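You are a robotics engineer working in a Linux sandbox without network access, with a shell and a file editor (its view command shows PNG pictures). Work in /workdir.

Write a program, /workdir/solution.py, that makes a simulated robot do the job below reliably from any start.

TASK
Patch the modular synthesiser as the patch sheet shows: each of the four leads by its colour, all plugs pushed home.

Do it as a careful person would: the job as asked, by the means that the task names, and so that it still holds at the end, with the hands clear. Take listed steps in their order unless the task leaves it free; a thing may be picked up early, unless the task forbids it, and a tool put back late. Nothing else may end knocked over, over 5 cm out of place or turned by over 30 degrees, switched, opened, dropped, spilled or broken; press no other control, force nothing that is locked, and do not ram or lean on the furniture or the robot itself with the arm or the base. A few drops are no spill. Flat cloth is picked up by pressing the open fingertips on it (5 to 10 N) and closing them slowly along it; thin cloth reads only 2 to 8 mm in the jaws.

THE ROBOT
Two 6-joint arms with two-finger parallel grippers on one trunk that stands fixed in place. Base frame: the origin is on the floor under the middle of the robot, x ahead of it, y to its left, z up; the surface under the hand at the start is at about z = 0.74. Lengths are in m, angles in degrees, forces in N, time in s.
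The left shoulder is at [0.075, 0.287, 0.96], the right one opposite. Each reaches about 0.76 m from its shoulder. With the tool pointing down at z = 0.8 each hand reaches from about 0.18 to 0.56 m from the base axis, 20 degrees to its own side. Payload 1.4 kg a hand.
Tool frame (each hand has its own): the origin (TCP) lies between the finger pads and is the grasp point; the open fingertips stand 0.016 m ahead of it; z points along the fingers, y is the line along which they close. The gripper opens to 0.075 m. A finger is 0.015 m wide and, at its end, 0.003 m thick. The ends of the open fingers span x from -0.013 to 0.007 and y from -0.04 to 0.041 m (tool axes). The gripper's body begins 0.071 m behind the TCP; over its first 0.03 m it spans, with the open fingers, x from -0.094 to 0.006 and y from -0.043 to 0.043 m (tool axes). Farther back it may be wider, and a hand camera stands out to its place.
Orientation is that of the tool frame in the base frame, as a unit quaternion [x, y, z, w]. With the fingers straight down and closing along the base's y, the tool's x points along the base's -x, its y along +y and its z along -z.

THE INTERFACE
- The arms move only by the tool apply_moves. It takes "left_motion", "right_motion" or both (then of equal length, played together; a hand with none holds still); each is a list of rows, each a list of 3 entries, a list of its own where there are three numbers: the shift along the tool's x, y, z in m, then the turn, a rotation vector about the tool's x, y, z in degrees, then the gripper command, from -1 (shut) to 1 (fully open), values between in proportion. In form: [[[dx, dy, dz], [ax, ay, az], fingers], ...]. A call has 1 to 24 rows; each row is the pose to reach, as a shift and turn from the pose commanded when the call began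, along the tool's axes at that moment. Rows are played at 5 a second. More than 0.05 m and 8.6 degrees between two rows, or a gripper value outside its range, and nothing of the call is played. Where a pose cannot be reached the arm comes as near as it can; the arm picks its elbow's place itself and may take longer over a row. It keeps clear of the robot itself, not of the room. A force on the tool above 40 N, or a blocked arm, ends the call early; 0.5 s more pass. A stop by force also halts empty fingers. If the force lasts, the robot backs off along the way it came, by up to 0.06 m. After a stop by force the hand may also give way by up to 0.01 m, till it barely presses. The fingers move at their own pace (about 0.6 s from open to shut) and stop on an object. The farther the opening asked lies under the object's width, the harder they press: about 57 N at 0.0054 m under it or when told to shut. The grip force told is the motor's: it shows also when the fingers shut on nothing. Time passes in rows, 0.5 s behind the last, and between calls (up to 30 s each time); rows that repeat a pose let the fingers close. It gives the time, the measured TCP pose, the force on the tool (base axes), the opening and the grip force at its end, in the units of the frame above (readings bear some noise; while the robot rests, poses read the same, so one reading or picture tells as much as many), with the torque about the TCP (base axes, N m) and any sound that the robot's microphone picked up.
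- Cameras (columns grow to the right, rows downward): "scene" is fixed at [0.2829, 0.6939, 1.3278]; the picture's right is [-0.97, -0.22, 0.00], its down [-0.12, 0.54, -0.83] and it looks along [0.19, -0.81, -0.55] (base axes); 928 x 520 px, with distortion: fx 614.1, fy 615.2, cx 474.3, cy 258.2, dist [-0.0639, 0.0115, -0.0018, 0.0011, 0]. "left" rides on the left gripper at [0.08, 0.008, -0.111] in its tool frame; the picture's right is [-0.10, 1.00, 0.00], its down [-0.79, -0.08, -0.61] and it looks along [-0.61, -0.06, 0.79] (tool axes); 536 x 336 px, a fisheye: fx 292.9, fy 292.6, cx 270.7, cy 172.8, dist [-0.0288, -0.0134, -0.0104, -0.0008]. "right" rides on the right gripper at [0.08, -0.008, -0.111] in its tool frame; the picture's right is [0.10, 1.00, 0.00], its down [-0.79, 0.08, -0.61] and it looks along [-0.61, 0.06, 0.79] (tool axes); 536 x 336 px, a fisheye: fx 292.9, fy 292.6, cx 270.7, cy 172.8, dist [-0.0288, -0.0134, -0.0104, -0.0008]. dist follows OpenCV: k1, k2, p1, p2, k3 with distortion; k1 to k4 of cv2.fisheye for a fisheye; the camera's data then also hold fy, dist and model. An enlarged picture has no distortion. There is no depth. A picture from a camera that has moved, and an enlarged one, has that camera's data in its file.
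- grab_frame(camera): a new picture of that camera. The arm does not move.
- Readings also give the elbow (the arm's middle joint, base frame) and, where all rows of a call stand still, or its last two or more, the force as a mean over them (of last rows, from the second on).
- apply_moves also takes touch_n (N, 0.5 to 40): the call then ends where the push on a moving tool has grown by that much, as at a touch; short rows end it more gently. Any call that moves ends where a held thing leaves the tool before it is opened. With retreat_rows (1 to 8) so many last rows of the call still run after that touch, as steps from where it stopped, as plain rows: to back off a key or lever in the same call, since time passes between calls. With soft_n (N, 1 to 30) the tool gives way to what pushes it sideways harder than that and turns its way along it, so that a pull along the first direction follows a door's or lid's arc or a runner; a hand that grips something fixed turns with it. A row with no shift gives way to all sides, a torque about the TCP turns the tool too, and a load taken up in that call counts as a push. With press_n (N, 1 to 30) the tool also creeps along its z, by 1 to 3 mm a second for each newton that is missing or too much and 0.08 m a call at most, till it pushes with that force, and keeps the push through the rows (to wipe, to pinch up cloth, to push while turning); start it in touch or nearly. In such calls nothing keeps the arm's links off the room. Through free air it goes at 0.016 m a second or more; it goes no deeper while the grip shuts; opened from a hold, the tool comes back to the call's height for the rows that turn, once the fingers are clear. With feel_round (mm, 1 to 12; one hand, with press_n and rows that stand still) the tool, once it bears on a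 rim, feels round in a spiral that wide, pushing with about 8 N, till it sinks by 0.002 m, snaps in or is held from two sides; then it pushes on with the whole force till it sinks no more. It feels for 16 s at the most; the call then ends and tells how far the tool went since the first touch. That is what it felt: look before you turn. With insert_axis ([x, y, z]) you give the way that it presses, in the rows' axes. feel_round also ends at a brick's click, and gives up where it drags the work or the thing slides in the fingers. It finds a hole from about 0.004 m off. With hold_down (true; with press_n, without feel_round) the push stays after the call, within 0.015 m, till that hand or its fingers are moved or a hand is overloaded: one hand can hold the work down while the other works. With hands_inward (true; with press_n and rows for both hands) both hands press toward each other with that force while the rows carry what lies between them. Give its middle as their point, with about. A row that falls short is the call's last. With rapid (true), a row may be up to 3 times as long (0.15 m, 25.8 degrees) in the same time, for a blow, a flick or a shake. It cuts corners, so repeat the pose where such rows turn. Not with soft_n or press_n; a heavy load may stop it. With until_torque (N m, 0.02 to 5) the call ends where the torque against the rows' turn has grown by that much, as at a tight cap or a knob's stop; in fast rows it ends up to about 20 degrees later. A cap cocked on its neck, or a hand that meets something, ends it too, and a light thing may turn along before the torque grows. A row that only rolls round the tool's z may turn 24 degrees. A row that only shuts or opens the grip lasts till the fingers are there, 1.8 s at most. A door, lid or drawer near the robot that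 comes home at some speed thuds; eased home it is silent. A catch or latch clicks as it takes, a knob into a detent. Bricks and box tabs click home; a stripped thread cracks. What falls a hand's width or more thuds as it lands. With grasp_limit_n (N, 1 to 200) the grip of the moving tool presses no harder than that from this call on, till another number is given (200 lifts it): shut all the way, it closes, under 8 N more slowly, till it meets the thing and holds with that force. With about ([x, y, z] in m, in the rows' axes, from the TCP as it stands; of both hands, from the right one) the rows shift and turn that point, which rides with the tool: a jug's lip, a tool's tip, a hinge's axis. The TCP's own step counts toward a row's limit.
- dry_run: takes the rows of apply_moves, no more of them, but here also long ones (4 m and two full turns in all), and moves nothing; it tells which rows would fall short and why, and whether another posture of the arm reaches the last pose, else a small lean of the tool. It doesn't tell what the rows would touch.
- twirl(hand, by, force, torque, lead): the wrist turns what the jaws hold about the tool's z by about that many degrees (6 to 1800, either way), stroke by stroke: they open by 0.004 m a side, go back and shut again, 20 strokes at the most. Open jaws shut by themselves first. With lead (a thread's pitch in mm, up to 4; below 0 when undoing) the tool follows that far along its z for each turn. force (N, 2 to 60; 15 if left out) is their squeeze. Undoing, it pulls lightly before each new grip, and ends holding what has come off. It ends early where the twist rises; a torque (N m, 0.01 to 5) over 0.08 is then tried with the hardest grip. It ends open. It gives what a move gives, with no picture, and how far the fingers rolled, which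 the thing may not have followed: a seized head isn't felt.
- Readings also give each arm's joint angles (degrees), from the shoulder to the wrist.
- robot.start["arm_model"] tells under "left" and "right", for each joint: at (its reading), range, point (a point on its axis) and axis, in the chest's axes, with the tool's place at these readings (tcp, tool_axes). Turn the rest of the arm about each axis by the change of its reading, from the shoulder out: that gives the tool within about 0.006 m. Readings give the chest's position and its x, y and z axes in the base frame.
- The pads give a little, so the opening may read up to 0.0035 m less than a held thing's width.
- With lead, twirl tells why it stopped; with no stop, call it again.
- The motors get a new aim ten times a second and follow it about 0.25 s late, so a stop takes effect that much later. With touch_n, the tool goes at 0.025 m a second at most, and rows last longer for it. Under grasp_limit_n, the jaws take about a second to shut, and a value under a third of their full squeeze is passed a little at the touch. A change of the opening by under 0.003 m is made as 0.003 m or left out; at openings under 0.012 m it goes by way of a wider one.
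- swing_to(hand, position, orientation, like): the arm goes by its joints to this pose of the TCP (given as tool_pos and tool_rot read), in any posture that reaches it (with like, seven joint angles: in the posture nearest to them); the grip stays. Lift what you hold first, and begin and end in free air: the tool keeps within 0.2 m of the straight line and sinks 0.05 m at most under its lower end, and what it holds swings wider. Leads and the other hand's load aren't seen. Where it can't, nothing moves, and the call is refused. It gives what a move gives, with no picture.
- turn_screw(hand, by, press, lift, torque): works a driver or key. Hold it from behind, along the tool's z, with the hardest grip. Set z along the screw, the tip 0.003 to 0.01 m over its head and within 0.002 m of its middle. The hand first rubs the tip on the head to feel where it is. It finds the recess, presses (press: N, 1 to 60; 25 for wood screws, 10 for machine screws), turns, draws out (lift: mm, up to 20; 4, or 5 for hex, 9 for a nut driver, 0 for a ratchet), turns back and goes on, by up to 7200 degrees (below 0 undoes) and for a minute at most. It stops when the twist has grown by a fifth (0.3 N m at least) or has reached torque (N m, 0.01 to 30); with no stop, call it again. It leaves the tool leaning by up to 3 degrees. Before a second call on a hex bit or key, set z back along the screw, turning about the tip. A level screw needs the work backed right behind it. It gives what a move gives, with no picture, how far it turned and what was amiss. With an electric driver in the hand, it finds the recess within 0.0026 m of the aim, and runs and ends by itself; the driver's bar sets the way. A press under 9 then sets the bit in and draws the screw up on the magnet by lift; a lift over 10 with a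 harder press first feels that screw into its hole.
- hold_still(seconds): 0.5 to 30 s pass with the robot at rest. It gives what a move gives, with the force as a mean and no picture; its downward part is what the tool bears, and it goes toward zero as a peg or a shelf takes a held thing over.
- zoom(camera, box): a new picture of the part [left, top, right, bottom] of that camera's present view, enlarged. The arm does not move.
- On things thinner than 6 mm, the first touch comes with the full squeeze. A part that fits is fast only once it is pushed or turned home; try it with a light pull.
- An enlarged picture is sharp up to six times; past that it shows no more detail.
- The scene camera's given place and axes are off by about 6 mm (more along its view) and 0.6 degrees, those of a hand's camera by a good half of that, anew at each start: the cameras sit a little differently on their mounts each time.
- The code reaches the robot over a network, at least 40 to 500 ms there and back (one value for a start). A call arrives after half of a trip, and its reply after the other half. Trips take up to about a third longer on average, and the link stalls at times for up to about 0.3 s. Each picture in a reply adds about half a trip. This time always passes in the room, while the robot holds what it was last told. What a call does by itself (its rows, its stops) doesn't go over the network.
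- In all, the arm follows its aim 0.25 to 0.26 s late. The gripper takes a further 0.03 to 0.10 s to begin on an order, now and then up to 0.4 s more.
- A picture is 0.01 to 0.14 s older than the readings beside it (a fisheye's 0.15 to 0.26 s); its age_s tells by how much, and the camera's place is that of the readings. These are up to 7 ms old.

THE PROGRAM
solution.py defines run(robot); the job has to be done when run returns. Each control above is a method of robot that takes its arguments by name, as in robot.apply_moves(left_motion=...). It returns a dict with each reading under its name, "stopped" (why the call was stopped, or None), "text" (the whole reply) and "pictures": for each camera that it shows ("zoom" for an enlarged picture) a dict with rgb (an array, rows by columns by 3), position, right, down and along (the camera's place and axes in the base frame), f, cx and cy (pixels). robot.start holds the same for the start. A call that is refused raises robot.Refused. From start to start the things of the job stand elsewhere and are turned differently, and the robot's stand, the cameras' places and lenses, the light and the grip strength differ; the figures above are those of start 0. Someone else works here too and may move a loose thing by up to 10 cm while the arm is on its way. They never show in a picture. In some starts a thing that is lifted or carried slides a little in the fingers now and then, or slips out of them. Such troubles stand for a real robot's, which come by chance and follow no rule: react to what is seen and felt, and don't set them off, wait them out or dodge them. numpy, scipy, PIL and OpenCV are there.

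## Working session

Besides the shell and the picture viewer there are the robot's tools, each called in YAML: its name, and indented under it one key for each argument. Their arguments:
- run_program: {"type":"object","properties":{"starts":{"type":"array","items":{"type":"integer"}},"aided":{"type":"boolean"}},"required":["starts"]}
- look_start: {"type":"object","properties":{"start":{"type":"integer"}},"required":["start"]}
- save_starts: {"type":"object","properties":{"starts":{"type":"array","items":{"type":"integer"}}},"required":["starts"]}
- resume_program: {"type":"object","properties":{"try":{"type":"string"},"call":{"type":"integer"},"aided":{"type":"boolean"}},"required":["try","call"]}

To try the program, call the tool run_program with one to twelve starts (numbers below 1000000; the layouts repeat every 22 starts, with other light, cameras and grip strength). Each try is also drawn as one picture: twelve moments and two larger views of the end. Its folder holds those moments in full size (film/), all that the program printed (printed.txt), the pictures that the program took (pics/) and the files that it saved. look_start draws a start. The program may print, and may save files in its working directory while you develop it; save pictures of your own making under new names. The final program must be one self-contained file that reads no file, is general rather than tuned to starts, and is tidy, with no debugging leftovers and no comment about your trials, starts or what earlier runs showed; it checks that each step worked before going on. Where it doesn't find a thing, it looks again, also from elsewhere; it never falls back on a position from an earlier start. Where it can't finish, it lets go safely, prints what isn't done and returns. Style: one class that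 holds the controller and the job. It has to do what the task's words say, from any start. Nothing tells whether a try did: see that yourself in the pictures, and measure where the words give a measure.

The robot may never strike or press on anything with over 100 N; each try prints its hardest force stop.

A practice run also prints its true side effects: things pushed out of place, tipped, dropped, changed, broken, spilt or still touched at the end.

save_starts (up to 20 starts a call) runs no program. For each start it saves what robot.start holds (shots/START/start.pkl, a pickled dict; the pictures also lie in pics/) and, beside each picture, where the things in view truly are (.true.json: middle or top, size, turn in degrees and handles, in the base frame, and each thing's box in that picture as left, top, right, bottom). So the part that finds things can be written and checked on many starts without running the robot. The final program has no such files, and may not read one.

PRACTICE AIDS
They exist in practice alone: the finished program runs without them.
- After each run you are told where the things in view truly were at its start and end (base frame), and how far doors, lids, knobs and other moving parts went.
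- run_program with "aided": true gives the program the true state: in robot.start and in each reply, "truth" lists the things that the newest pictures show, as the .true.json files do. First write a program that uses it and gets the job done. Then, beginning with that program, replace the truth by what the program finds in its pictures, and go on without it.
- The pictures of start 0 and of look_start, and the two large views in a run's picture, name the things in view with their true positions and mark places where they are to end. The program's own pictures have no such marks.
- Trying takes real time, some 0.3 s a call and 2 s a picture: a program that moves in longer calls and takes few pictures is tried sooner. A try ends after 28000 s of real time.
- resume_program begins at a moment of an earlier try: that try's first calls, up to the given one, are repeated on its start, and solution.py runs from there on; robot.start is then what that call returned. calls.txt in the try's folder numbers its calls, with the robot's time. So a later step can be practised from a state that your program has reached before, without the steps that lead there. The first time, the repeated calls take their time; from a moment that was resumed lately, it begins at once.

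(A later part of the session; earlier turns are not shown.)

```bash
cd /workdir && cat src/0_head.py src/d_arms.py
```

```text
"""Patch a modular synthesiser as its patch sheet shows.

The hand cameras first calibrate the arms on the panel and read the sheet. Then, lead by lead, one hand lifts a plug off
the table, the other catches the plug that hangs from it, and each steers its plug into a jack and pushes till it snaps.
Lengths are in metres and forces in newtons.
"""
from contextlib import suppress
from itertools import product
from types import SimpleNamespace

import cv2
import numpy as np
from numpy.linalg import inv, norm
from scipy import ndimage
from scipy.optimize import least_squares
from scipy.spatial.transform import Rotation

# The synthesiser's make. Its frame lies in the middle of the panel, with x to the back, y to the left and z up.
TABLE_Z = 0.74
PANEL_Z = 0.798
PANEL_DEPTH = 0.13
MODULE_WIDTH = 0.06
KNOB_X = 0.0225
CHEEK_Y = 0.157
FOOT_X, FOOT_Y = 0.05, 0.138
RING_RADIUS = 0.00525
JACKS = {name: np.array([x, y, 0.0]) for name, x, y in [
    ("OSCILLATOR RAMP", -0.012, 0.135), ("OSCILLATOR PULSE", -0.012, 0.105), ("OSCILLATOR PITCH", -0.045, 0.12),
    ("FILTER IN", -0.012, 0.075), ("FILTER OUT", -0.012, 0.045), ("FILTER CUTOFF", -0.045, 0.06),
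    ("WAVE SINE", -0.012, 0.015), ("WAVE STEP", -0.012, -0.015),
    ("ENVELOPE GATE", -0.012, -0.045), ("ENVELOPE OUT", -0.012, -0.075),
    ("AMPLIFIER IN", -0.012, -0.105), ("AMPLIFIER OUT", -0.012, -0.135), ("AMPLIFIER LEVEL", -0.045, -0.12)]}
MODULE_COLOURS = np.array([[180, 191, 203], [70, 73, 82], [143, 184, 206], [197, 197, 168], [74, 85, 100]], float)
RING_COLOUR = np.array([122, 134, 146.])
SCREW_COLOUR = np.array([178, 187, 198.])
CASE_COLOUR = np.array([30, 33, 35.])
CHEEK_COLOUR = np.array([150, 110, 90.])
PAPER_COLOUR = np.array([210, 213, 205.])

# The leads. A plug's frame lies on its barrel's face, with x toward the cable.
COLOURS = ("red", "blue", "yellow", "green")
PIN_LENGTH = 0.014
BARREL_LENGTH = 0.026
BARREL_RADIUS = 0.0051
# A plug's outline. Sides: distance from the barrel's face, radius, taper. Rims: distance, radius, offset, facing.
PLUG_SIDES = np.array([[along, BARREL_RADIUS, 0] for along in np.linspace(0.002, 0.0245, 16)]
                      + [[0.0006, 0.00485, -0.4], [0.0275, 0.0034, 0], [0.0287, 0.0034, 0], [0.031, 0.003, 0]])
PLUG_RIMS = np.array([[0, 0.00455, side, -1] for side in np.linspace(0.0021, 0.0039, 6)]
                     + [[0.026, 0.0047, side, 1] for side in (0.0038, 0.004, 0.0042)])

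# The robot. Its soft joints press only as hard as the command lies beyond the tool, which it may by so far or so many radians.
SIDES = {"left": 1, "right": -1}
OTHER = {"left": "right", "right": "left"}
STIFFNESS = np.array([80, 80, 80, 10, 10, 10.])
GREATEST_LAG, GREATEST_TWIST = 0.195, 0.39
FULL_WIDTH = 0.075
FINGERTIP = 0.016
FINGER_THICKNESS = 0.00333
BENCH_EDGE, BENCH_TOP = 0.17, 0.87

# The parts of a hand camera's view that are enlarged.
WIDE_BOX = [100, 0, 436, 336]
FINGER_BOX = [165, 60, 375, 270]
PANEL_BOX = [150, 0, 390, 240]
PLUG_BOX = [210, 90, 330, 210]

# The way of working. A plug is held for plugging so far along its barrel, so deep and at this lean in degrees.
GRIP_PLACE, GRIP_DEPTH, GRIP_LEAN = 0.012, 0.0035, 27
PICK_WIDTH = 0.022
PICK_PITCH = -30
SNAG_FORCE = 6.2
CATCHING_PLACE = np.array([0.39, 0, 0.86])
MAP_CORNER, MAP_CELL, MAP_SHAPE = np.array([0.15, -0.5, TABLE_Z + 0.002]), 0.004, (110, 250)


# ---------------------------------------------------------------- the arms

def tool_pose(position, yaw, pitch, roll=0):
    """A tool pose. With no yaw and pitch the fingers point down; a pitch above 0 points them away from the robot."""
    return frame(position, Rotation.from_euler("ZYX", [yaw, -pitch, roll], degrees=True).as_matrix() * [-1, 1, -1])


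def tool_numbers(pose):
    """A tool's position and its turn from pointing down, which can be blended without taking the wrist through its stop."""
    return np.r_[pose[:3, 3], turn_vector(pose[:3, :3] * [-1, 1, -1])]


def way_between(first, last, count):
    """So many evenly spaced tool poses after the first, up to the last."""
    rows = np.linspace(tool_numbers(first), tool_numbers(last), count + 1)[1:]
    return [frame(row[:3], turn(row[3:]) * [-1, 1, -1]) for row in rows]


def rows_between(first, last, pace):
    step = tool_numbers(last) - tool_numbers(first)
    return int(max(norm(step[:3]) / pace, np.degrees(norm(step[3:])) / 7)) + 1


def in_rows(starts, paths, pace):
    """The hands' paths from their starts, cut in step into rows that the robot takes."""
    ways = {hand: [starts[hand]] for hand in paths}
    for goals in zip(*paths.values()):
        count = max(rows_between(way[-1], goal, pace) for way, goal in zip(ways.values(), goals))
        for way, goal in zip(ways.values(), goals):
            way += way_between(way[-1], goal, count)
    return {hand: way[1:] for hand, way in ways.items()}


def arm_chain(model, chest):
    """An arm's moving joints in the base frame."""
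    used = norm(model["axis"], axis=1) > 0.5
    tool = frame(model["tcp"], Rotation.from_matrix(np.transpose(model["tool_axes"])).as_matrix())
    return SimpleNamespace(used=used, at=np.radians(model["at"])[used], limits=np.radians(model["range"])[used].T,
                           tool=chest @ tool, points=placed(chest, model["point"])[used],
                           axes=unit(np.array(model["axis"])[used]) @ chest[:3, :3].T)


def forward(arm, angles):
    """The tool's pose at these joint angles, and how it moves with each of them."""
    pose, points, axes = np.eye(4), [], []
    for point, axis, angle in zip(arm.points, arm.axes, angles - arm.at):
        points.append(placed(pose, point))
        axes.append(pose[:3, :3] @ axis)
        rotation = turn(axis * angle)
        pose = pose @ frame(point - rotation @ point, rotation)
    pose = pose @ arm.tool
    return pose, np.hstack([np.cross(axes, pose[:3, 3] - points), axes]).T


def solve(arm, goal):
    """The joint angles that put the tool at a pose, whatever their limits."""
    angles = arm.at
    for _ in range(25):
        pose, slopes = forward(arm, angles)
        miss = offset(goal, pose, pose[:3, 3])
        if norm(miss) < 1e-5:
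            break
        step = slopes.T @ np.linalg.solve(slopes @ slopes.T + 1e-5 * np.eye(6), miss)
        angles = angles + step * min(1, 0.5 / np.abs(step).max())
    return angles


def joint_change(arm, angles, change):
    """How the tool is carried when the joints turn on from these angles."""
    return forward(arm, angles + change)[0] @ inv(forward(arm, angles)[0])


def within_limits(arm, angles):
    return (angles > arm.limits[0] + 0.03).all() and (angles < arm.limits[1] - 0.03).all()


def eased(arm, pose):
    """The pose, with the fingers tilted away from the robot as far as the wrist's stop demands."""
    for _ in range(20):
        angles = solve(arm, pose)
        if angles[3] < arm.limits[1, 3] - 0.03:
            break
        pose = nudged(pose, np.r_[0, 0, 0, -0.035 * forward(arm, angles)[1][3:, 3]], pose[:3, 3])
    return pose


def hand_points(arm, angles):
    """Points that outline a hand: fingers, body, camera, and the wrist with its motor."""
    pose, slopes = forward(arm, angles)
    fingers = np.linspace(grid([-0.007, 0.006], [-0.02, 0.02], [FINGERTIP]), grid([-0.094, 0.006], [-0.04, 0.04], [-0.07]), 7)
    hand = np.vstack([fingers.reshape(-1, 3), grid([-0.094, -0.044, 0.006], [-0.055, 0, 0.055], [-0.075, -0.11]),
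                      grid([0.066, 0.094], [-0.022, 0.022], [-0.1, -0.13]), grid([-0.075, -0.013], [-0.02, 0.02], [-0.16, -0.2])])
    across, along = slopes[3:, 3:5].T
    motor = [0.031 * (np.cos(angle) * across + np.sin(angle) * np.cross(along, across)) - distance * along
             for angle, distance in grid(np.radians(np.arange(0, 360, 30)), [0.05, 0.072, 0.093])]
    return np.vstack([placed(pose, hand), placed(pose, [-0.044, 0, -0.166]) + motor])


def gap_between(points, others):
    """How far apart two sets of points are at least, where a plane parts them; 0 where none does."""
    ways = unit(grid(*[[-1, -0.4, 0, 0.4, 1]] * 3))
    return ((points @ ways.T).min(0) - (others @ ways.T).max(0)).max()


def pinch_pose(plug, yaw, pitch, along):
    """The tool pose whose fingertips rest on the table either side of a lying plug, so far along its barrel."""
    place = placed(plug, [along, 0, 0])
    place[2] = ground_of(plug) + 0.0063 * abs(np.sin(np.radians(pitch)))
    return tool_pose(place, (yaw + 180) % 360 - 180, pitch) @ frame([0, 0, -FINGERTIP])


def ground_of(plug):
    """The height of the lowest point of a lying plug's barrel."""
    return placed(plug, [[0, 0, 0], [BARREL_LENGTH, 0, 0]])[:, 2].min() - BARREL_RADIUS


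def grounded(plug, view):
    """A lying plug's pose, slid along a view's line of sight till it rests on the table."""
    ray = middle_of(plug) - view.pose[:3, 3]
    return shifted(plug, ray * (TABLE_Z - ground_of(plug)) / ray[2])


def fingertip_height(tool):
    return placed(tool, [[0.006, 0, FINGERTIP], [-0.0065, 0, FINGERTIP]])[:, 2].min()


def centred(plug):
    """The pose in the tool's frame that a plug takes when the fingers shut on it."""
    axis, side = unit(plug[:3, 0] * [1, 0, 1]), np.array([0, 1, 0])
    return frame(middle_of(plug) * [1, 0, 1] - axis * BARREL_LENGTH / 2, np.transpose([axis, side, np.cross(axis, side)]))


def catching_pose(plug, yaw, lean):
    """The tool pose that comes at a hanging plug with this heading and holds it for plugging, at this lean to the fingers' ends."""
    axis = plug[:3, 0]
    ahead = unit(np.cross(flat_frame(0, yaw)[:3, 1], axis))
    place = placed(plug, [GRIP_PLACE, 0, 0]) + GRIP_DEPTH * ahead
    level = frame(place, np.transpose([ahead, np.cross(axis, ahead), axis]))
    return level @ tool_pose(0, 0, 90 - lean) @ frame([0, 0, -FINGERTIP])


def standing(place=(0, 0, 0)):
    """The pose of a plug whose pin points straight down."""
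    return frame(place, turn([0, -np.pi / 2, 0]))


def ideal_hold():
    """A plug's pose in the tool's frame when it is held just right for plugging."""
    return inv(catching_pose(standing(), 0, GRIP_LEAN)) @ standing()


def backed(tool, distance):
    """A tool pose, drawn back along its camera's line of sight to the fingertips."""
    return tool @ frame(distance * np.array([0.53, 0, -0.85]))


def clearance(tool, points):
    """How far the nearest of some points stays from the sloping backs of the fingers, up to 0.02 m."""
    x, y, z = placed(inv(tool), points).T
    return np.min(np.maximum(0.7 * (z - FINGERTIP - x - 0.0052), np.abs(y) - 0.055), initial=0.02)


def grips_plug(width):
    return 0.008 < width < 0.0115


def grip_of(held):
    """How a plug sits in the tool: how far along its barrel and beyond its axis the fingertips are, and its lean to their ends."""
    along, _, short = placed(inv(held), [0, 0, FINGERTIP])
    return along, -short, np.degrees(np.arctan2(-held[2, 0], -held[0, 0]))


def sits_right(held, at_a_pinch=False):
    """Whether a plug at this pose in the tool's frame can be plugged in."""
    along, depth, lean = grip_of(held)
    least_depth, least_lean = (-0.0022, 14) if at_a_pinch else (-0.0005, 17)
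    return abs(along - GRIP_PLACE) < 0.0055 and least_depth < depth < 0.009 and least_lean < lean < 47


def far_end(plug):
    """Where about the other plug hangs when a lead is held by this one."""
    way = plug[:3, 0]
    return standing(middle_of(plug) + 0.07 * unit(way * [1, 1, 0]) - [0, 0, 0.268 - 0.055 * way[2]])


def side_of(y):
    return "left" if y > 0 else "right"


def raised(pose, height):
    return shifted(pose, [0, 0, height])
```

```bash
cd /workdir && sed -n 1,470p src/e_job.py
```

```text
# ---------------------------------------------------------------- the job

class Patcher:
    """Patches the synthesiser. Each hand takes one end of a lead off the table, and they plug in by turns.

    Poses are true poses in the base frame; only commands and readings are in the arms' own, slightly wrong terms.
    A step that fails raises RuntimeError.
    """

    def __init__(self, robot):
        self.robot = robot
        self.reading = start = robot.start
        chest = frame(start["chest position"], Rotation.from_matrix(np.transpose(start["chest axes"])).as_matrix())
        self.arms = {hand: arm_chain(start["arm_model"][hand], chest) for hand in SIDES}
        self.command = {hand: self.read_pose(hand) for hand in SIDES}
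        self.opening = {hand: FULL_WIDTH for hand in SIDES}
        self.joint_error = {hand: np.zeros(6) for hand in SIDES}
        self.told_mount = {hand: inv(camera_pose(start["pictures"][hand])) @ self.read_pose(hand) for hand in SIDES}
        self.mount = dict(self.told_mount)
        self.lens = {hand: [start["pictures"][hand][name] for name in ("f", "cx", "cy")] for hand in SIDES}
        self.trail = {}
        self.held = {}
        self.overreach = {hand: 0.004 for hand in SIDES}
        self.panel = None
        self.patch = {}
        self.seated = {}
        self.proud = set()
        self.hook = None
        self.colour = None
        self.snapped = False
        self.popped = False

    # ------------------------------------------------------------ moving

    def read_pose(self, hand):
        return frame(self.reading[hand + "_tool_pos"], Rotation.from_quat(self.reading[hand + "_tool_rot"]).as_matrix())

    def angles(self, hand):
        return np.radians(self.reading[hand + "_joint angles"])[self.arms[hand].used]

    def correction(self, hand):
        return joint_change(self.arms[hand], self.angles(hand), self.joint_error[hand])

    def pose(self, hand):
        return self.correction(hand) @ self.read_pose(hand)

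    def as_command(self, hand, pose, force=(0, 0, 0)):
        """The command that brings the tool to a pose and has its fingertips press with a force there."""
        angles = solve(self.arms[hand], pose)
        slopes = forward(self.arms[hand], angles)[1]
        torques = slopes.T @ np.r_[force, np.cross(FINGERTIP * pose[:3, 2], force)]
        return joint_change(self.arms[hand], angles, torques / STIFFNESS - self.joint_error[hand]) @ pose

    def reaches(self, hand, pose):
        """Whether the hand can take this pose, clear of the synthesiser, its plugs and the robot's bench."""
        arm = self.arms[hand]
        angles = solve(arm, pose)
        if norm(forward(arm, angles)[0] - pose) > 1e-3 or not within_limits(arm, angles - self.joint_error[hand]):
            return False
        points = hand_points(arm, angles)
        on_bench = (points[:, 0] < BENCH_EDGE + 0.01) & (points[:, 2] < BENCH_TOP + 0.01)
        x, y, z = placed(inv(self.panel), points).T
        on_synth = (np.abs(y) < 0.174) & (np.abs(x) < 0.079) & (z < np.where(x < 0, 0.009, 0.024))
        on_plugs = [(np.hypot(x - jack[0], y - jack[1]) < 0.028) & (z < 0.055) for jack in self.seated.values()]
        return not (on_bench.any() or on_synth.any() or np.any(on_plugs))

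    def rows(self, hand, commands):
        grip = 2 * self.opening[hand] / FULL_WIDTH - 1
        return [[step[:3, 3].tolist(), np.degrees(turn_vector(step[:3, :3])).tolist(), grip]
                for step in inv(self.command[hand]) @ np.array(commands)]

    def allows(self, paths):
        """Whether the hands can take these poses together, clear of each other and of the robot's body."""
        outlines = [[hand_points(arm, solve(arm, pose)) for pose in paths.get(hand, [self.pose(hand)])]
                    for hand, arm in self.arms.items()]
        if min(map(gap_between, *np.broadcast_arrays(*outlines))) < 0.005:
            return False
        motions = {hand + "_motion": self.rows(hand, [eased(self.arms[hand], self.as_command(hand, pose)) for pose in path])
                   for hand, path in paths.items()}
        return "fall short" not in self.robot.dry_run(**motions)["text"]

    def play(self, commands, rests=1, pace=0.035, **options):
        """Send the hands through their lists of commands, in step, and see that they lost no plug on the way."""
        ways = in_rows(self.command, commands, pace)
        ways = {hand: [eased(self.arms[hand], row) for row in way + way[-1:] * rests] for hand, way in ways.items()}
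        ways = in_rows(self.command, ways, 0.04)
        while any(ways.values()):
            motions = {hand + "_motion": self.rows(hand, way[:24]) for hand, way in ways.items()}
            self.reading = self.robot.apply_moves(**motions, **options)
            self.snapped |= "snap" in self.reading["text"]
            self.popped |= "pop" in self.reading["text"]
            cut_short = self.reading["stopped"] or "out of reach" in self.reading["text"]
            for hand, way in ways.items():
                self.command[hand] = self.read_pose(hand) if cut_short else way[:24][-1]
                del way[:len(way) if cut_short else 24]
            if self.reading["stopped"]:
                self.command = {hand: self.read_pose(hand) for hand in SIDES}
        for hand in commands:
            if hand in self.held and self.reading[hand + "_width"] < 0.006:
                del self.held[hand]
                raise RuntimeError(f"the plug slipped out of the {hand} hand")

    def send(self, paths, pace=0.035, **options):
        """Lead the hands through their lists of poses, as far as they get."""
        self.play({hand: [self.as_command(hand, pose) for pose in path] for hand, path in paths.items()}, pace=pace, **options)

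    def move(self, paths, pace=0.035):
        """Lead the hands through their lists of poses, and see that they arrive."""
        for limit in (0.008, 0.02):
            self.send(paths, pace)
            if "meet the other arm" in self.reading["text"]:
                self.part_arms()
            paths = {hand: path[-1:] for hand, path in paths.items() if norm(self.pose(hand)[:3, 3] - path[-1][:3, 3]) > limit}
            if not paths:
                return
            self.command.update({hand: self.read_pose(hand) for hand in paths})
        raise RuntimeError(f"the {min(paths)} hand did not get where it was sent")

    def part_arms(self):
        """Make room between the arms: the upper hand rises a little, and each goes out to its side if it is free to."""
        upper = max(SIDES, key=lambda hand: self.pose(hand)[2, 3])
        paths = {hand: [shifted(self.pose(hand), [0, side * out, 0.015 * (hand == upper)]) for out in (0, 0.05)]
                 for hand, side in SIDES.items()}
        self.send({hand: path for hand, path in paths.items() if all(self.reaches(hand, pose) for pose in path)}, 0.015)

    def adjust(self, hand, goal):
        """Make a short move from where the hand has got to in free air, which also takes out what it trails."""
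        self.trail[hand] = inv(self.read_pose(hand)) @ self.command[hand]
        self.bear(hand, [goal], 0)

    def bear(self, hand, goals, force, **options):
        """Go on from an adjusting move through these poses, bearing down with a force."""
        self.play({hand: [self.as_command(hand, goal, [0, 0, -force]) @ self.trail[hand] for goal in goals]}, pace=0.008, **options)

    def touch_down(self, hand, pose):
        """Lower the fingertips to a pose on the table, and on till the table bears them."""
        self.adjust(hand, raised(pose, -0.004))
        for depth in (0.004, 0.008):
            if self.pose(hand)[2, 3] > pose[2, 3] - depth + 0.002:
                return
            self.bear(hand, [raised(pose, -depth - 0.004)], 0)

    def grip(self, hand, opening):
        self.opening[hand] = opening
        self.play({hand: [self.command[hand]]}, rests=1 if opening else 3)
        return self.reading[hand + "_width"]

    def station(self, hand, x, y, z, yaw, pitch):
        """A pose given for the left hand, or its mirror image for the right."""
        return tool_pose([x, SIDES[hand] * y, z], SIDES[hand] * yaw, pitch)

    def park(self, hand, *away_from):
        """Take a free hand up and out to its side, clear of where the other one is and is to work."""
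        if hand not in self.held:
            self.opening[hand] = FULL_WIDTH
            inner = max(SIDES[hand] * y for y in (self.pose(OTHER[hand])[1, 3], *away_from))
            self.move({hand: [self.station(hand, 0.31, np.clip(inner + 0.27, 0.24, 0.5), 0.97, 0, -3)]})

    def free_hands(self):
        return [hand for hand in SIDES if hand not in self.held]

    # ------------------------------------------------------------ looking

    def look(self, hand, box):
        picture = self.robot.zoom(camera=hand, box=box)["pictures"]["zoom"]
        view = SimpleNamespace(rgb=picture["rgb"].astype(np.float32), f=picture["f"],
                               centre=np.array([picture["cx"], picture["cy"]]), pose=self.pose(hand) @ inv(self.mount[hand]),
                               tool=self.mount[hand], read=camera_pose(picture) @ self.told_mount[hand])
        view.clear = hand_mask(view, self.reading[hand + "_width"])
        return view

    def track_panel(self, view):
        """The panel's pose in a view's camera frame, sought about where it was; None if it isn't there."""
        guess = inv(view.pose) @ levelled(self.panel)
        fits = []
        for shift in grid([0], [0, -0.005, 0.005], [0, -0.004, 0.004, -0.008, 0.008]):
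            fits.append(fit_panel(view, guess @ frame(shift), True, (12, 8, 5, 3, 2)))
            if fits[-1][1] >= 5:
                break
        pose, rings, _ = max(fits, key=lambda fit: fit[2])
        if rings >= 3:
            return pose
        return match_panel(view, scattered(guess, [0.004, 0.02, 0.03], 1500, np.random.default_rng(0)), True)

    def find_panel(self):
        """Search the table for the synthesiser, moving the free hands. Gives the views that show it, each with its pose."""
        guesses = np.array([flat_frame([x, y, PANEL_Z], heading) for x, y, heading in
                            grid(np.arange(0.4, 0.68, 0.012), np.arange(-0.3, 0.31, 0.012), np.arange(-24, 25, 8))])
        for station in ((0.39, 0.12, 1.0, -10, 25), (0.4, 0.18, 0.98, -5, 35), (0.34, 0.1, 1.03, -20, 20)):
            self.send({hand: [self.station(hand, *station)] for hand in self.free_hands()})
            views = [self.look(hand, WIDE_BOX) for hand in SIDES]
            poses = [match_panel(view, inv(view.pose) @ guesses, True) for view in views]
            sightings = [(view, pose) for view, pose in zip(views, poses) if pose is not None]
            for view, pose in sightings:
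                self.panel = levelled(view.pose @ pose)
                return sightings
        raise RuntimeError("the synthesiser is not to be seen")

    def calibrate_cameras(self):
        """Find where each hand's camera sits, from the fingertips that it sees."""
        wanting = list(SIDES)
        for station in ((0.3, 0.16, 0.97, 0, -10), (0.3, 0.1, 0.92, 0, -10), (0.33, 0.2, 0.92, 10, -15), (0.38, 0.2, 1.03, 0, 60)):
            self.move({hand: [self.station(hand, *station)] for hand in SIDES})
            for hand in list(wanting):
                mount = fit_fingers(self.look(hand, FINGER_BOX), self.reading[hand + "_width"])
                if mount is not None:
                    self.mount[hand] = mount
                    wanting.remove(hand)
            if not wanting:
                return
        raise RuntimeError("a camera does not show its fingertips")

    def calibrate_arms(self):
        """Find how far each joint stands from its reading, by looking at the panel from several postures."""
        for _ in range(3):
            self.find_panel()
            sightings = []
            for station in ((-0.2, 0.1, 0.17, -10, 8), (-0.1, 0.09, 0.12, -15, 25),
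                            (-0.075, 0.085, 0.07, -20, 52), (-0.15, 0.1, 0.17, -5, 42)):
                self.move({hand: [self.panel @ self.station(hand, *station)] for hand in SIDES})
                for hand in SIDES:
                    view = self.look(hand, WIDE_BOX)
                    pose = self.track_panel(view)
                    if pose is not None:
                        sightings.append((hand, self.angles(hand), view.read, pose))
            if all(sum(sighting[0] == hand for sighting in sightings) >= 3 for hand in SIDES) and self.explain(sightings):
                return
        raise RuntimeError("the views of the panel do not agree")

    def explain(self, sightings):
        """Take the joint errors, camera tilts and panel pose that explain the sightings, if any do."""
        spread = np.r_[np.tile([0.035] * 6 + [0.008] * 3, 2), 0.03, 0.03, 0.1]

        def unpack(values):
            *arms, (x, y, heading) = np.split(values * spread, [9, 18])
            tips = {hand: placed(mount, [0, 0, FINGERTIP]) for hand, mount in self.mount.items()}
            return ({hand: arm[:6] for hand, arm in zip(SIDES, arms)},
                    {hand: nudged(self.mount[hand], np.r_[0, 0, 0, arm[6:]], tips[hand]) for hand, arm in zip(SIDES, arms)},
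                    nudged(self.panel, [x, y, 0, 0, 0, heading], self.panel[:3, 3]))

        def misses(values):
            errors, mounts, panel = unpack(values)
            seen = [joint_change(self.arms[hand], angles, errors[hand]) @ read @ inv(mounts[hand]) @ pose
                    for hand, angles, read, pose in sightings]
            return np.r_[np.ravel([offset(pose, panel, panel[:3, 3]) / np.repeat([0.0007, 0.004], 3) for pose in seen]), values]

        fit = least_squares(misses, np.zeros(len(spread)), loss="soft_l1", f_scale=2)
        if np.abs(fit.fun).mean() > 2:
            return False
        self.joint_error, self.mount, self.panel = unpack(fit.x)
        return True

    def read_patch(self):
        """Read off the sheet which two jacks each lead joins."""
        tilt = frame(0, turn([0, -np.radians(60), 0]))
        places = grid([0.07, 0.11, 0.15, 0.19], np.arange(-0.2, 0.21, 0.012), np.arange(0.06, 0.21, 0.012)) + self.panel[:3, 3]
        guesses = np.array([flat_frame(place, heading) @ tilt for place, heading in product(places, (-15, 0, 15))])
        for station in ((-0.14, 0.09, 0.23, -10, 58), (-0.15, 0.14, 0.2, -15, 66), (-0.17, 0.09, 0.25, 0, 52)):
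            self.move({hand: [self.panel @ self.station(hand, *station)] for hand in SIDES})
            for hand in SIDES:
                view = self.look(hand, WIDE_BOX)
                drawing = match_panel(view, inv(view.pose) @ guesses, False, 2.0)
                patch = drawing is not None and read_sheet(view, drawing)
                if patch:
                    self.patch = {colour: dict(zip(SIDES, jacks[np.argsort(-jacks[:, 1])])) for colour, jacks in patch.items()}
                    return
        raise RuntimeError("the patch sheet could not be read")

    def survey(self):
        """Look over the table for a lead's plugs. Gives them and the views."""
        views, plugs = [], []
        for station in ((0.33, 0.12, 1.0, 0, -2), (0.38, 0.2, 0.97, 0, 8), (0.33, 0.3, 0.98, 0, -2), (0.38, 0.09, 0.96, -10, 12),
                        (0.43, 0.28, 0.97, 0, 25), (0.29, 0.1, 0.93, 0, -12)):
            self.send({hand: [self.station(hand, *station)] for hand in SIDES})
            for hand in SIDES:
                views.append(self.look(hand, WIDE_BOX))
                seen = [grounded(plug, views[-1]) for plug in lying_plugs(views[-1], self.colour, 0.74)]
                plugs += [plug for plug in seen if all(norm(middle_of(plug) - middle_of(other)) > 0.016 for other in plugs)]
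            if len(plugs) >= 2:
                break
        if not plugs:
            raise RuntimeError(f"no {self.colour} plug is to be seen on the table")
        return plugs, views

    def inspect(self, hand, doubt):
        """Measure how the plug sits between the fingers, given the doubt about its depth. False if it doesn't show."""
        view = self.look(hand, PLUG_BOX)
        spread = [0.004, 0.0006, doubt, 1e-4, 0.006, 0.03]
        pose, share = fit_plug(view, tint_of(view.rgb, self.colour), view.tool @ self.held[hand], spread)
        if share > 0.3:
            self.held[hand] = inv(view.tool) @ pose
        return share > 0.3

    # ------------------------------------------------------------ taking a lead off the table

    def first_grasp(self, hand, grasps):
        """The first of these grasps that the hand can go down on; None if there is none."""
        for grasp in grasps:
            path = [raised(grasp, 0.07), raised(grasp, 0.035), shifted(grasp, [0, -SIDES[hand] * 0.003, 0])]
            if self.reaches(hand, grasp) and self.reaches(hand, raised(grasp, 0.03)) and self.allows({hand: path}):
                return grasp
        return None

    def plugging_grasp(self, hand, plug):
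        """The tilted grasp from which a lying plug can be stood in a jack."""
        if abs(heading_of(plug)) > 65:
            return None
        return self.first_grasp(hand, [pinch_pose(plug, heading_of(plug), PICK_PITCH, GRIP_PLACE)])

    def carrying_grasp(self, hand, plug):
        """An upright grasp of a lying plug. Where room is short, the fingers may swing the plug round as they shut."""
        return self.first_grasp(hand, (pinch_pose(plug, heading_of(plug) + flip + SIDES[hand] * twist, pitch, BARREL_LENGTH / 2)
                                       for flip, twist, pitch in grid([0, 180], [0, 15, 30], [0, -12, 12, -24, 24, 36])))

    def best_grasp(self, hand, plug):
        grasp = self.plugging_grasp(hand, plug)
        return self.carrying_grasp(hand, plug) if grasp is None else grasp

    def pick(self, hand, plug, grasp_of):
        """Go down on a lying plug and grip it. False, with the hand raised, if it isn't there or doesn't come right."""
        self.opening[hand] = 0.06
        grasp = grasp_of(hand, plug)
        if grasp is None:
            return False
        self.move({hand: [shifted(grasp, [0, SIDES[hand] * 0.02, 0.11]), raised(grasp, 0.04)]})
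        view = self.look(hand, PANEL_BOX)
        plug = plug_near(view, self.colour, plug)
        grasp = None if plug is None else grasp_of(hand, plug)
        if grasp is not None:
            right, left = room_beside(view, plug)
            self.opening[hand] = 0.034
            self.adjust(hand, raised(grasp, 0.016))
            plug = plug_near(self.look(hand, PLUG_BOX), self.colour, plug, plug)
            grasp = grasp_of(hand, plug)
        if grasp is not None:
            grasp = shifted(grasp, (left - right) / 2 * plug[:3, 1])
            self.opening[hand] = left + right + 0.025 * abs(plug[:3, 0] @ grasp[:3, 1])
            self.adjust(hand, raised(grasp, 0.012))
            self.touch_down(hand, grasp)
            lack = fingertip_height(self.pose(hand)) - ground_of(plug)
            if lack > 0.008:
                self.grip(hand, 0.05)  # A finger stands on something, and rolls it aside.
            elif self.shut_on(hand, raised(plug, lack)):
                self.move({hand: [raised(self.pose(hand), 0.015)]})
                return True
        self.move({hand: [raised(self.pose(hand), 0.05)]})
        return False

    def shut_on(self, hand, plug):
        """Grip the plug that is between the fingers. False, with the fingers open again, if they did not get it."""
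        if grips_plug(self.grip(hand, 0)):
            self.held[hand] = centred(inv(self.pose(hand)) @ plug)
            self.inspect(hand, 0.005)
            return True
        self.grip(hand, PICK_WIDTH)
        return False

    def pick_up(self, attempt):
        """Take hold of a plug of the lead, first trying the one that lies freer.

        A lead that runs in under the synthesiser near a foot may be looped round it, and falls to the hand on that side.
        """
        entries = entries_of(self.find_panel(), self.colour)
        if entries and (len(entries) != 2 or abs(entries[1]) > FOOT_Y - 0.016):
            self.hook = self.hook or side_of(entries[-1])
        for retry in range(attempt, attempt + 4):
            plugs, views = self.survey()
            clutter = clutter_map(views, self.colour)
            plugs.sort(key=lambda plug: clutter[map_cells(plug_area(plug))].mean())
            plug = plugs[retry % len(plugs)]
            grasp_of = self.carrying_grasp if retry or self.hook or clutter_about(clutter, plug) > 12 else self.best_grasp
            for hand in [self.hook] if self.hook else sorted(SIDES, key=lambda hand: -SIDES[hand] * plug[1, 3]):
                self.park(OTHER[hand], plug[1, 3])
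                if grasp_of(hand, plug) is not None:
                    if self.pick(hand, plug, grasp_of):
                        return
                    break
        raise RuntimeError(f"no hand got hold of a {self.colour} plug")

    def draw(self, hand, path):
        """Draw the held lead along a path, step by step. False, with the pull eased off, if something holds it fast."""
        steps = [self.pose(hand)]
        steps += in_rows({hand: steps[0]}, {hand: path}, 0.028)[hand]
        for count, step in enumerate(steps[1:]):
            self.send({hand: [step]}, 0.015)
            if self.pull_on(hand) > SNAG_FORCE:
                self.send({hand: [steps[max(count - 1, 0)]]})
                return False
        return True

    def pull_on(self, hand):
        """How hard a hand is pulled toward the bottom of the synthesiser's front."""
        here = placed(inv(self.panel), self.pose(hand)[:3, 3])
        edge = np.array([-PANEL_DEPTH / 2, np.clip(here[1], -FOOT_Y, FOOT_Y), TABLE_Z - PANEL_Z])
        return self.reading[hand + "_force"] @ self.panel[:3, :3] @ unit(edge - here)

    def pinch_case(self, hand):
        """Take the synthesiser by the front edge of its wooden cheek."""
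        for further in (0, 0.003, 0.006):
            grasp = self.station(hand, further - PANEL_DEPTH / 2, CHEEK_Y, -0.03, 0, 48) @ frame([0.006, 0, -FINGERTIP])
            self.opening[hand] = 0.036
            self.move({hand: [self.panel @ shifted(grasp, [-0.04, 0, 0.11])]})
            self.sight_panel(hand, WIDE_BOX)
            self.panel = levelled(self.panel)
            self.move({hand: [self.panel @ shifted(grasp, [-0.025, 0, 0.03]), self.panel @ shifted(grasp, [-0.012, 0, 0])]}, 0.02)
            self.adjust(hand, self.panel @ shifted(grasp, [0.005, 0, 0]))
            if 0.01 < self.grip(hand, 0) < 0.016:
                return
            self.leave_case(hand)
        raise RuntimeError("the synthesiser's cheek cannot be gripped")

    def leave_case(self, hand):
        self.grip(hand, 0.03)
        self.move({hand: [shifted(self.pose(hand), [-0.025, 0, 0.01]), shifted(self.pose(hand), [-0.04, 0, 0.08])]}, 0.02)

    def unhook(self, hand):
        """Free the held lead from round a foot: the other hand tilts the case back while this one draws the lead out, low down."""
        lifter, side, low = OTHER[hand], SIDES[hand], TABLE_Z + 0.036
        x, y, _ = placed(self.panel, [-FOOT_X, side * FOOT_Y, 0])
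        before = self.station(hand, x - 0.14, max(side * y - 0.03, min(side * self.pose(hand)[1, 3], side * y + 0.08)), low, -10, 0)
        self.draw(hand, [before])
        self.pinch_case(lifter)
        level = self.pose(lifter)
        hinge = placed(self.panel, [FOOT_X, 0, TABLE_Z - PANEL_Z])
        tilted = nudged(level, np.r_[0, 0, 0, self.panel[:3, :3] @ [0.03 * side, 0.21, 0]], hinge)
        for force in np.arange(6, 23, 2):
            self.bear(lifter, [tilted], -force)
            if self.pose(lifter)[2, 3] > level[2, 3] + 0.022:
                break
        out = self.station(hand, 0.3, side * y + np.sqrt(max(0.24 ** 2 - (x - 0.3) ** 2, 0)), low, -20, -15)
        try:
            self.draw(hand, [out, raised(out, 0.19)])
        finally:
            self.bear(lifter, [level], 0)
            self.leave_case(lifter)

    def hoist(self, hand):
        """Raise the lead by the plug in this hand. If it is caught, free it, or lay it down for the hand on that side."""
        for _ in range(2):
            if self.hook == hand:
                self.unhook(hand)
            here = self.pose(hand)
            self.park(OTHER[hand], here[1, 3], 0)
            if self.draw(hand, [self.station(hand, 0.38, SIDES[hand] * here[1, 3], 1.03, 0, 20)]):
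                self.hook = None
                return
            self.hook = side_of(placed(inv(self.panel), here[:3, 3])[1])
            if self.hook != hand:
                break
        self.lay_down()
        raise RuntimeError("the lead is caught under the synthesiser")

    # ------------------------------------------------------------ catching a hanging plug

    def hanging_pose(self, hand, heading):
        """The pose in which a hand that holds one plug has the other one hanging at the catching place.

        The cable leaves the hand at about this heading, and as little upward as can be, since a sharp bend would stay in it.
        """
        tools = [self.station(hand, 0, 0, 0, yaw, pitch) @ flat_frame(0, spin)
                 for yaw, pitch, spin in grid([-75, -50, -25, 0], [30, 50, 70], np.arange(-105, 106, 35))]
        tools.sort(key=lambda tool: (tool @ self.held[hand])[:3, 0] @ ([0, 0, 1] - flat_frame(0, SIDES[hand] * heading)[:3, 0]))
        for tool in tools:
            tool = shifted(tool, CATCHING_PLACE - middle_of(far_end(tool @ self.held[hand])))
            if self.reaches(hand, tool):
                return tool
        raise RuntimeError(f"the {hand} hand cannot hold the lead up")
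```

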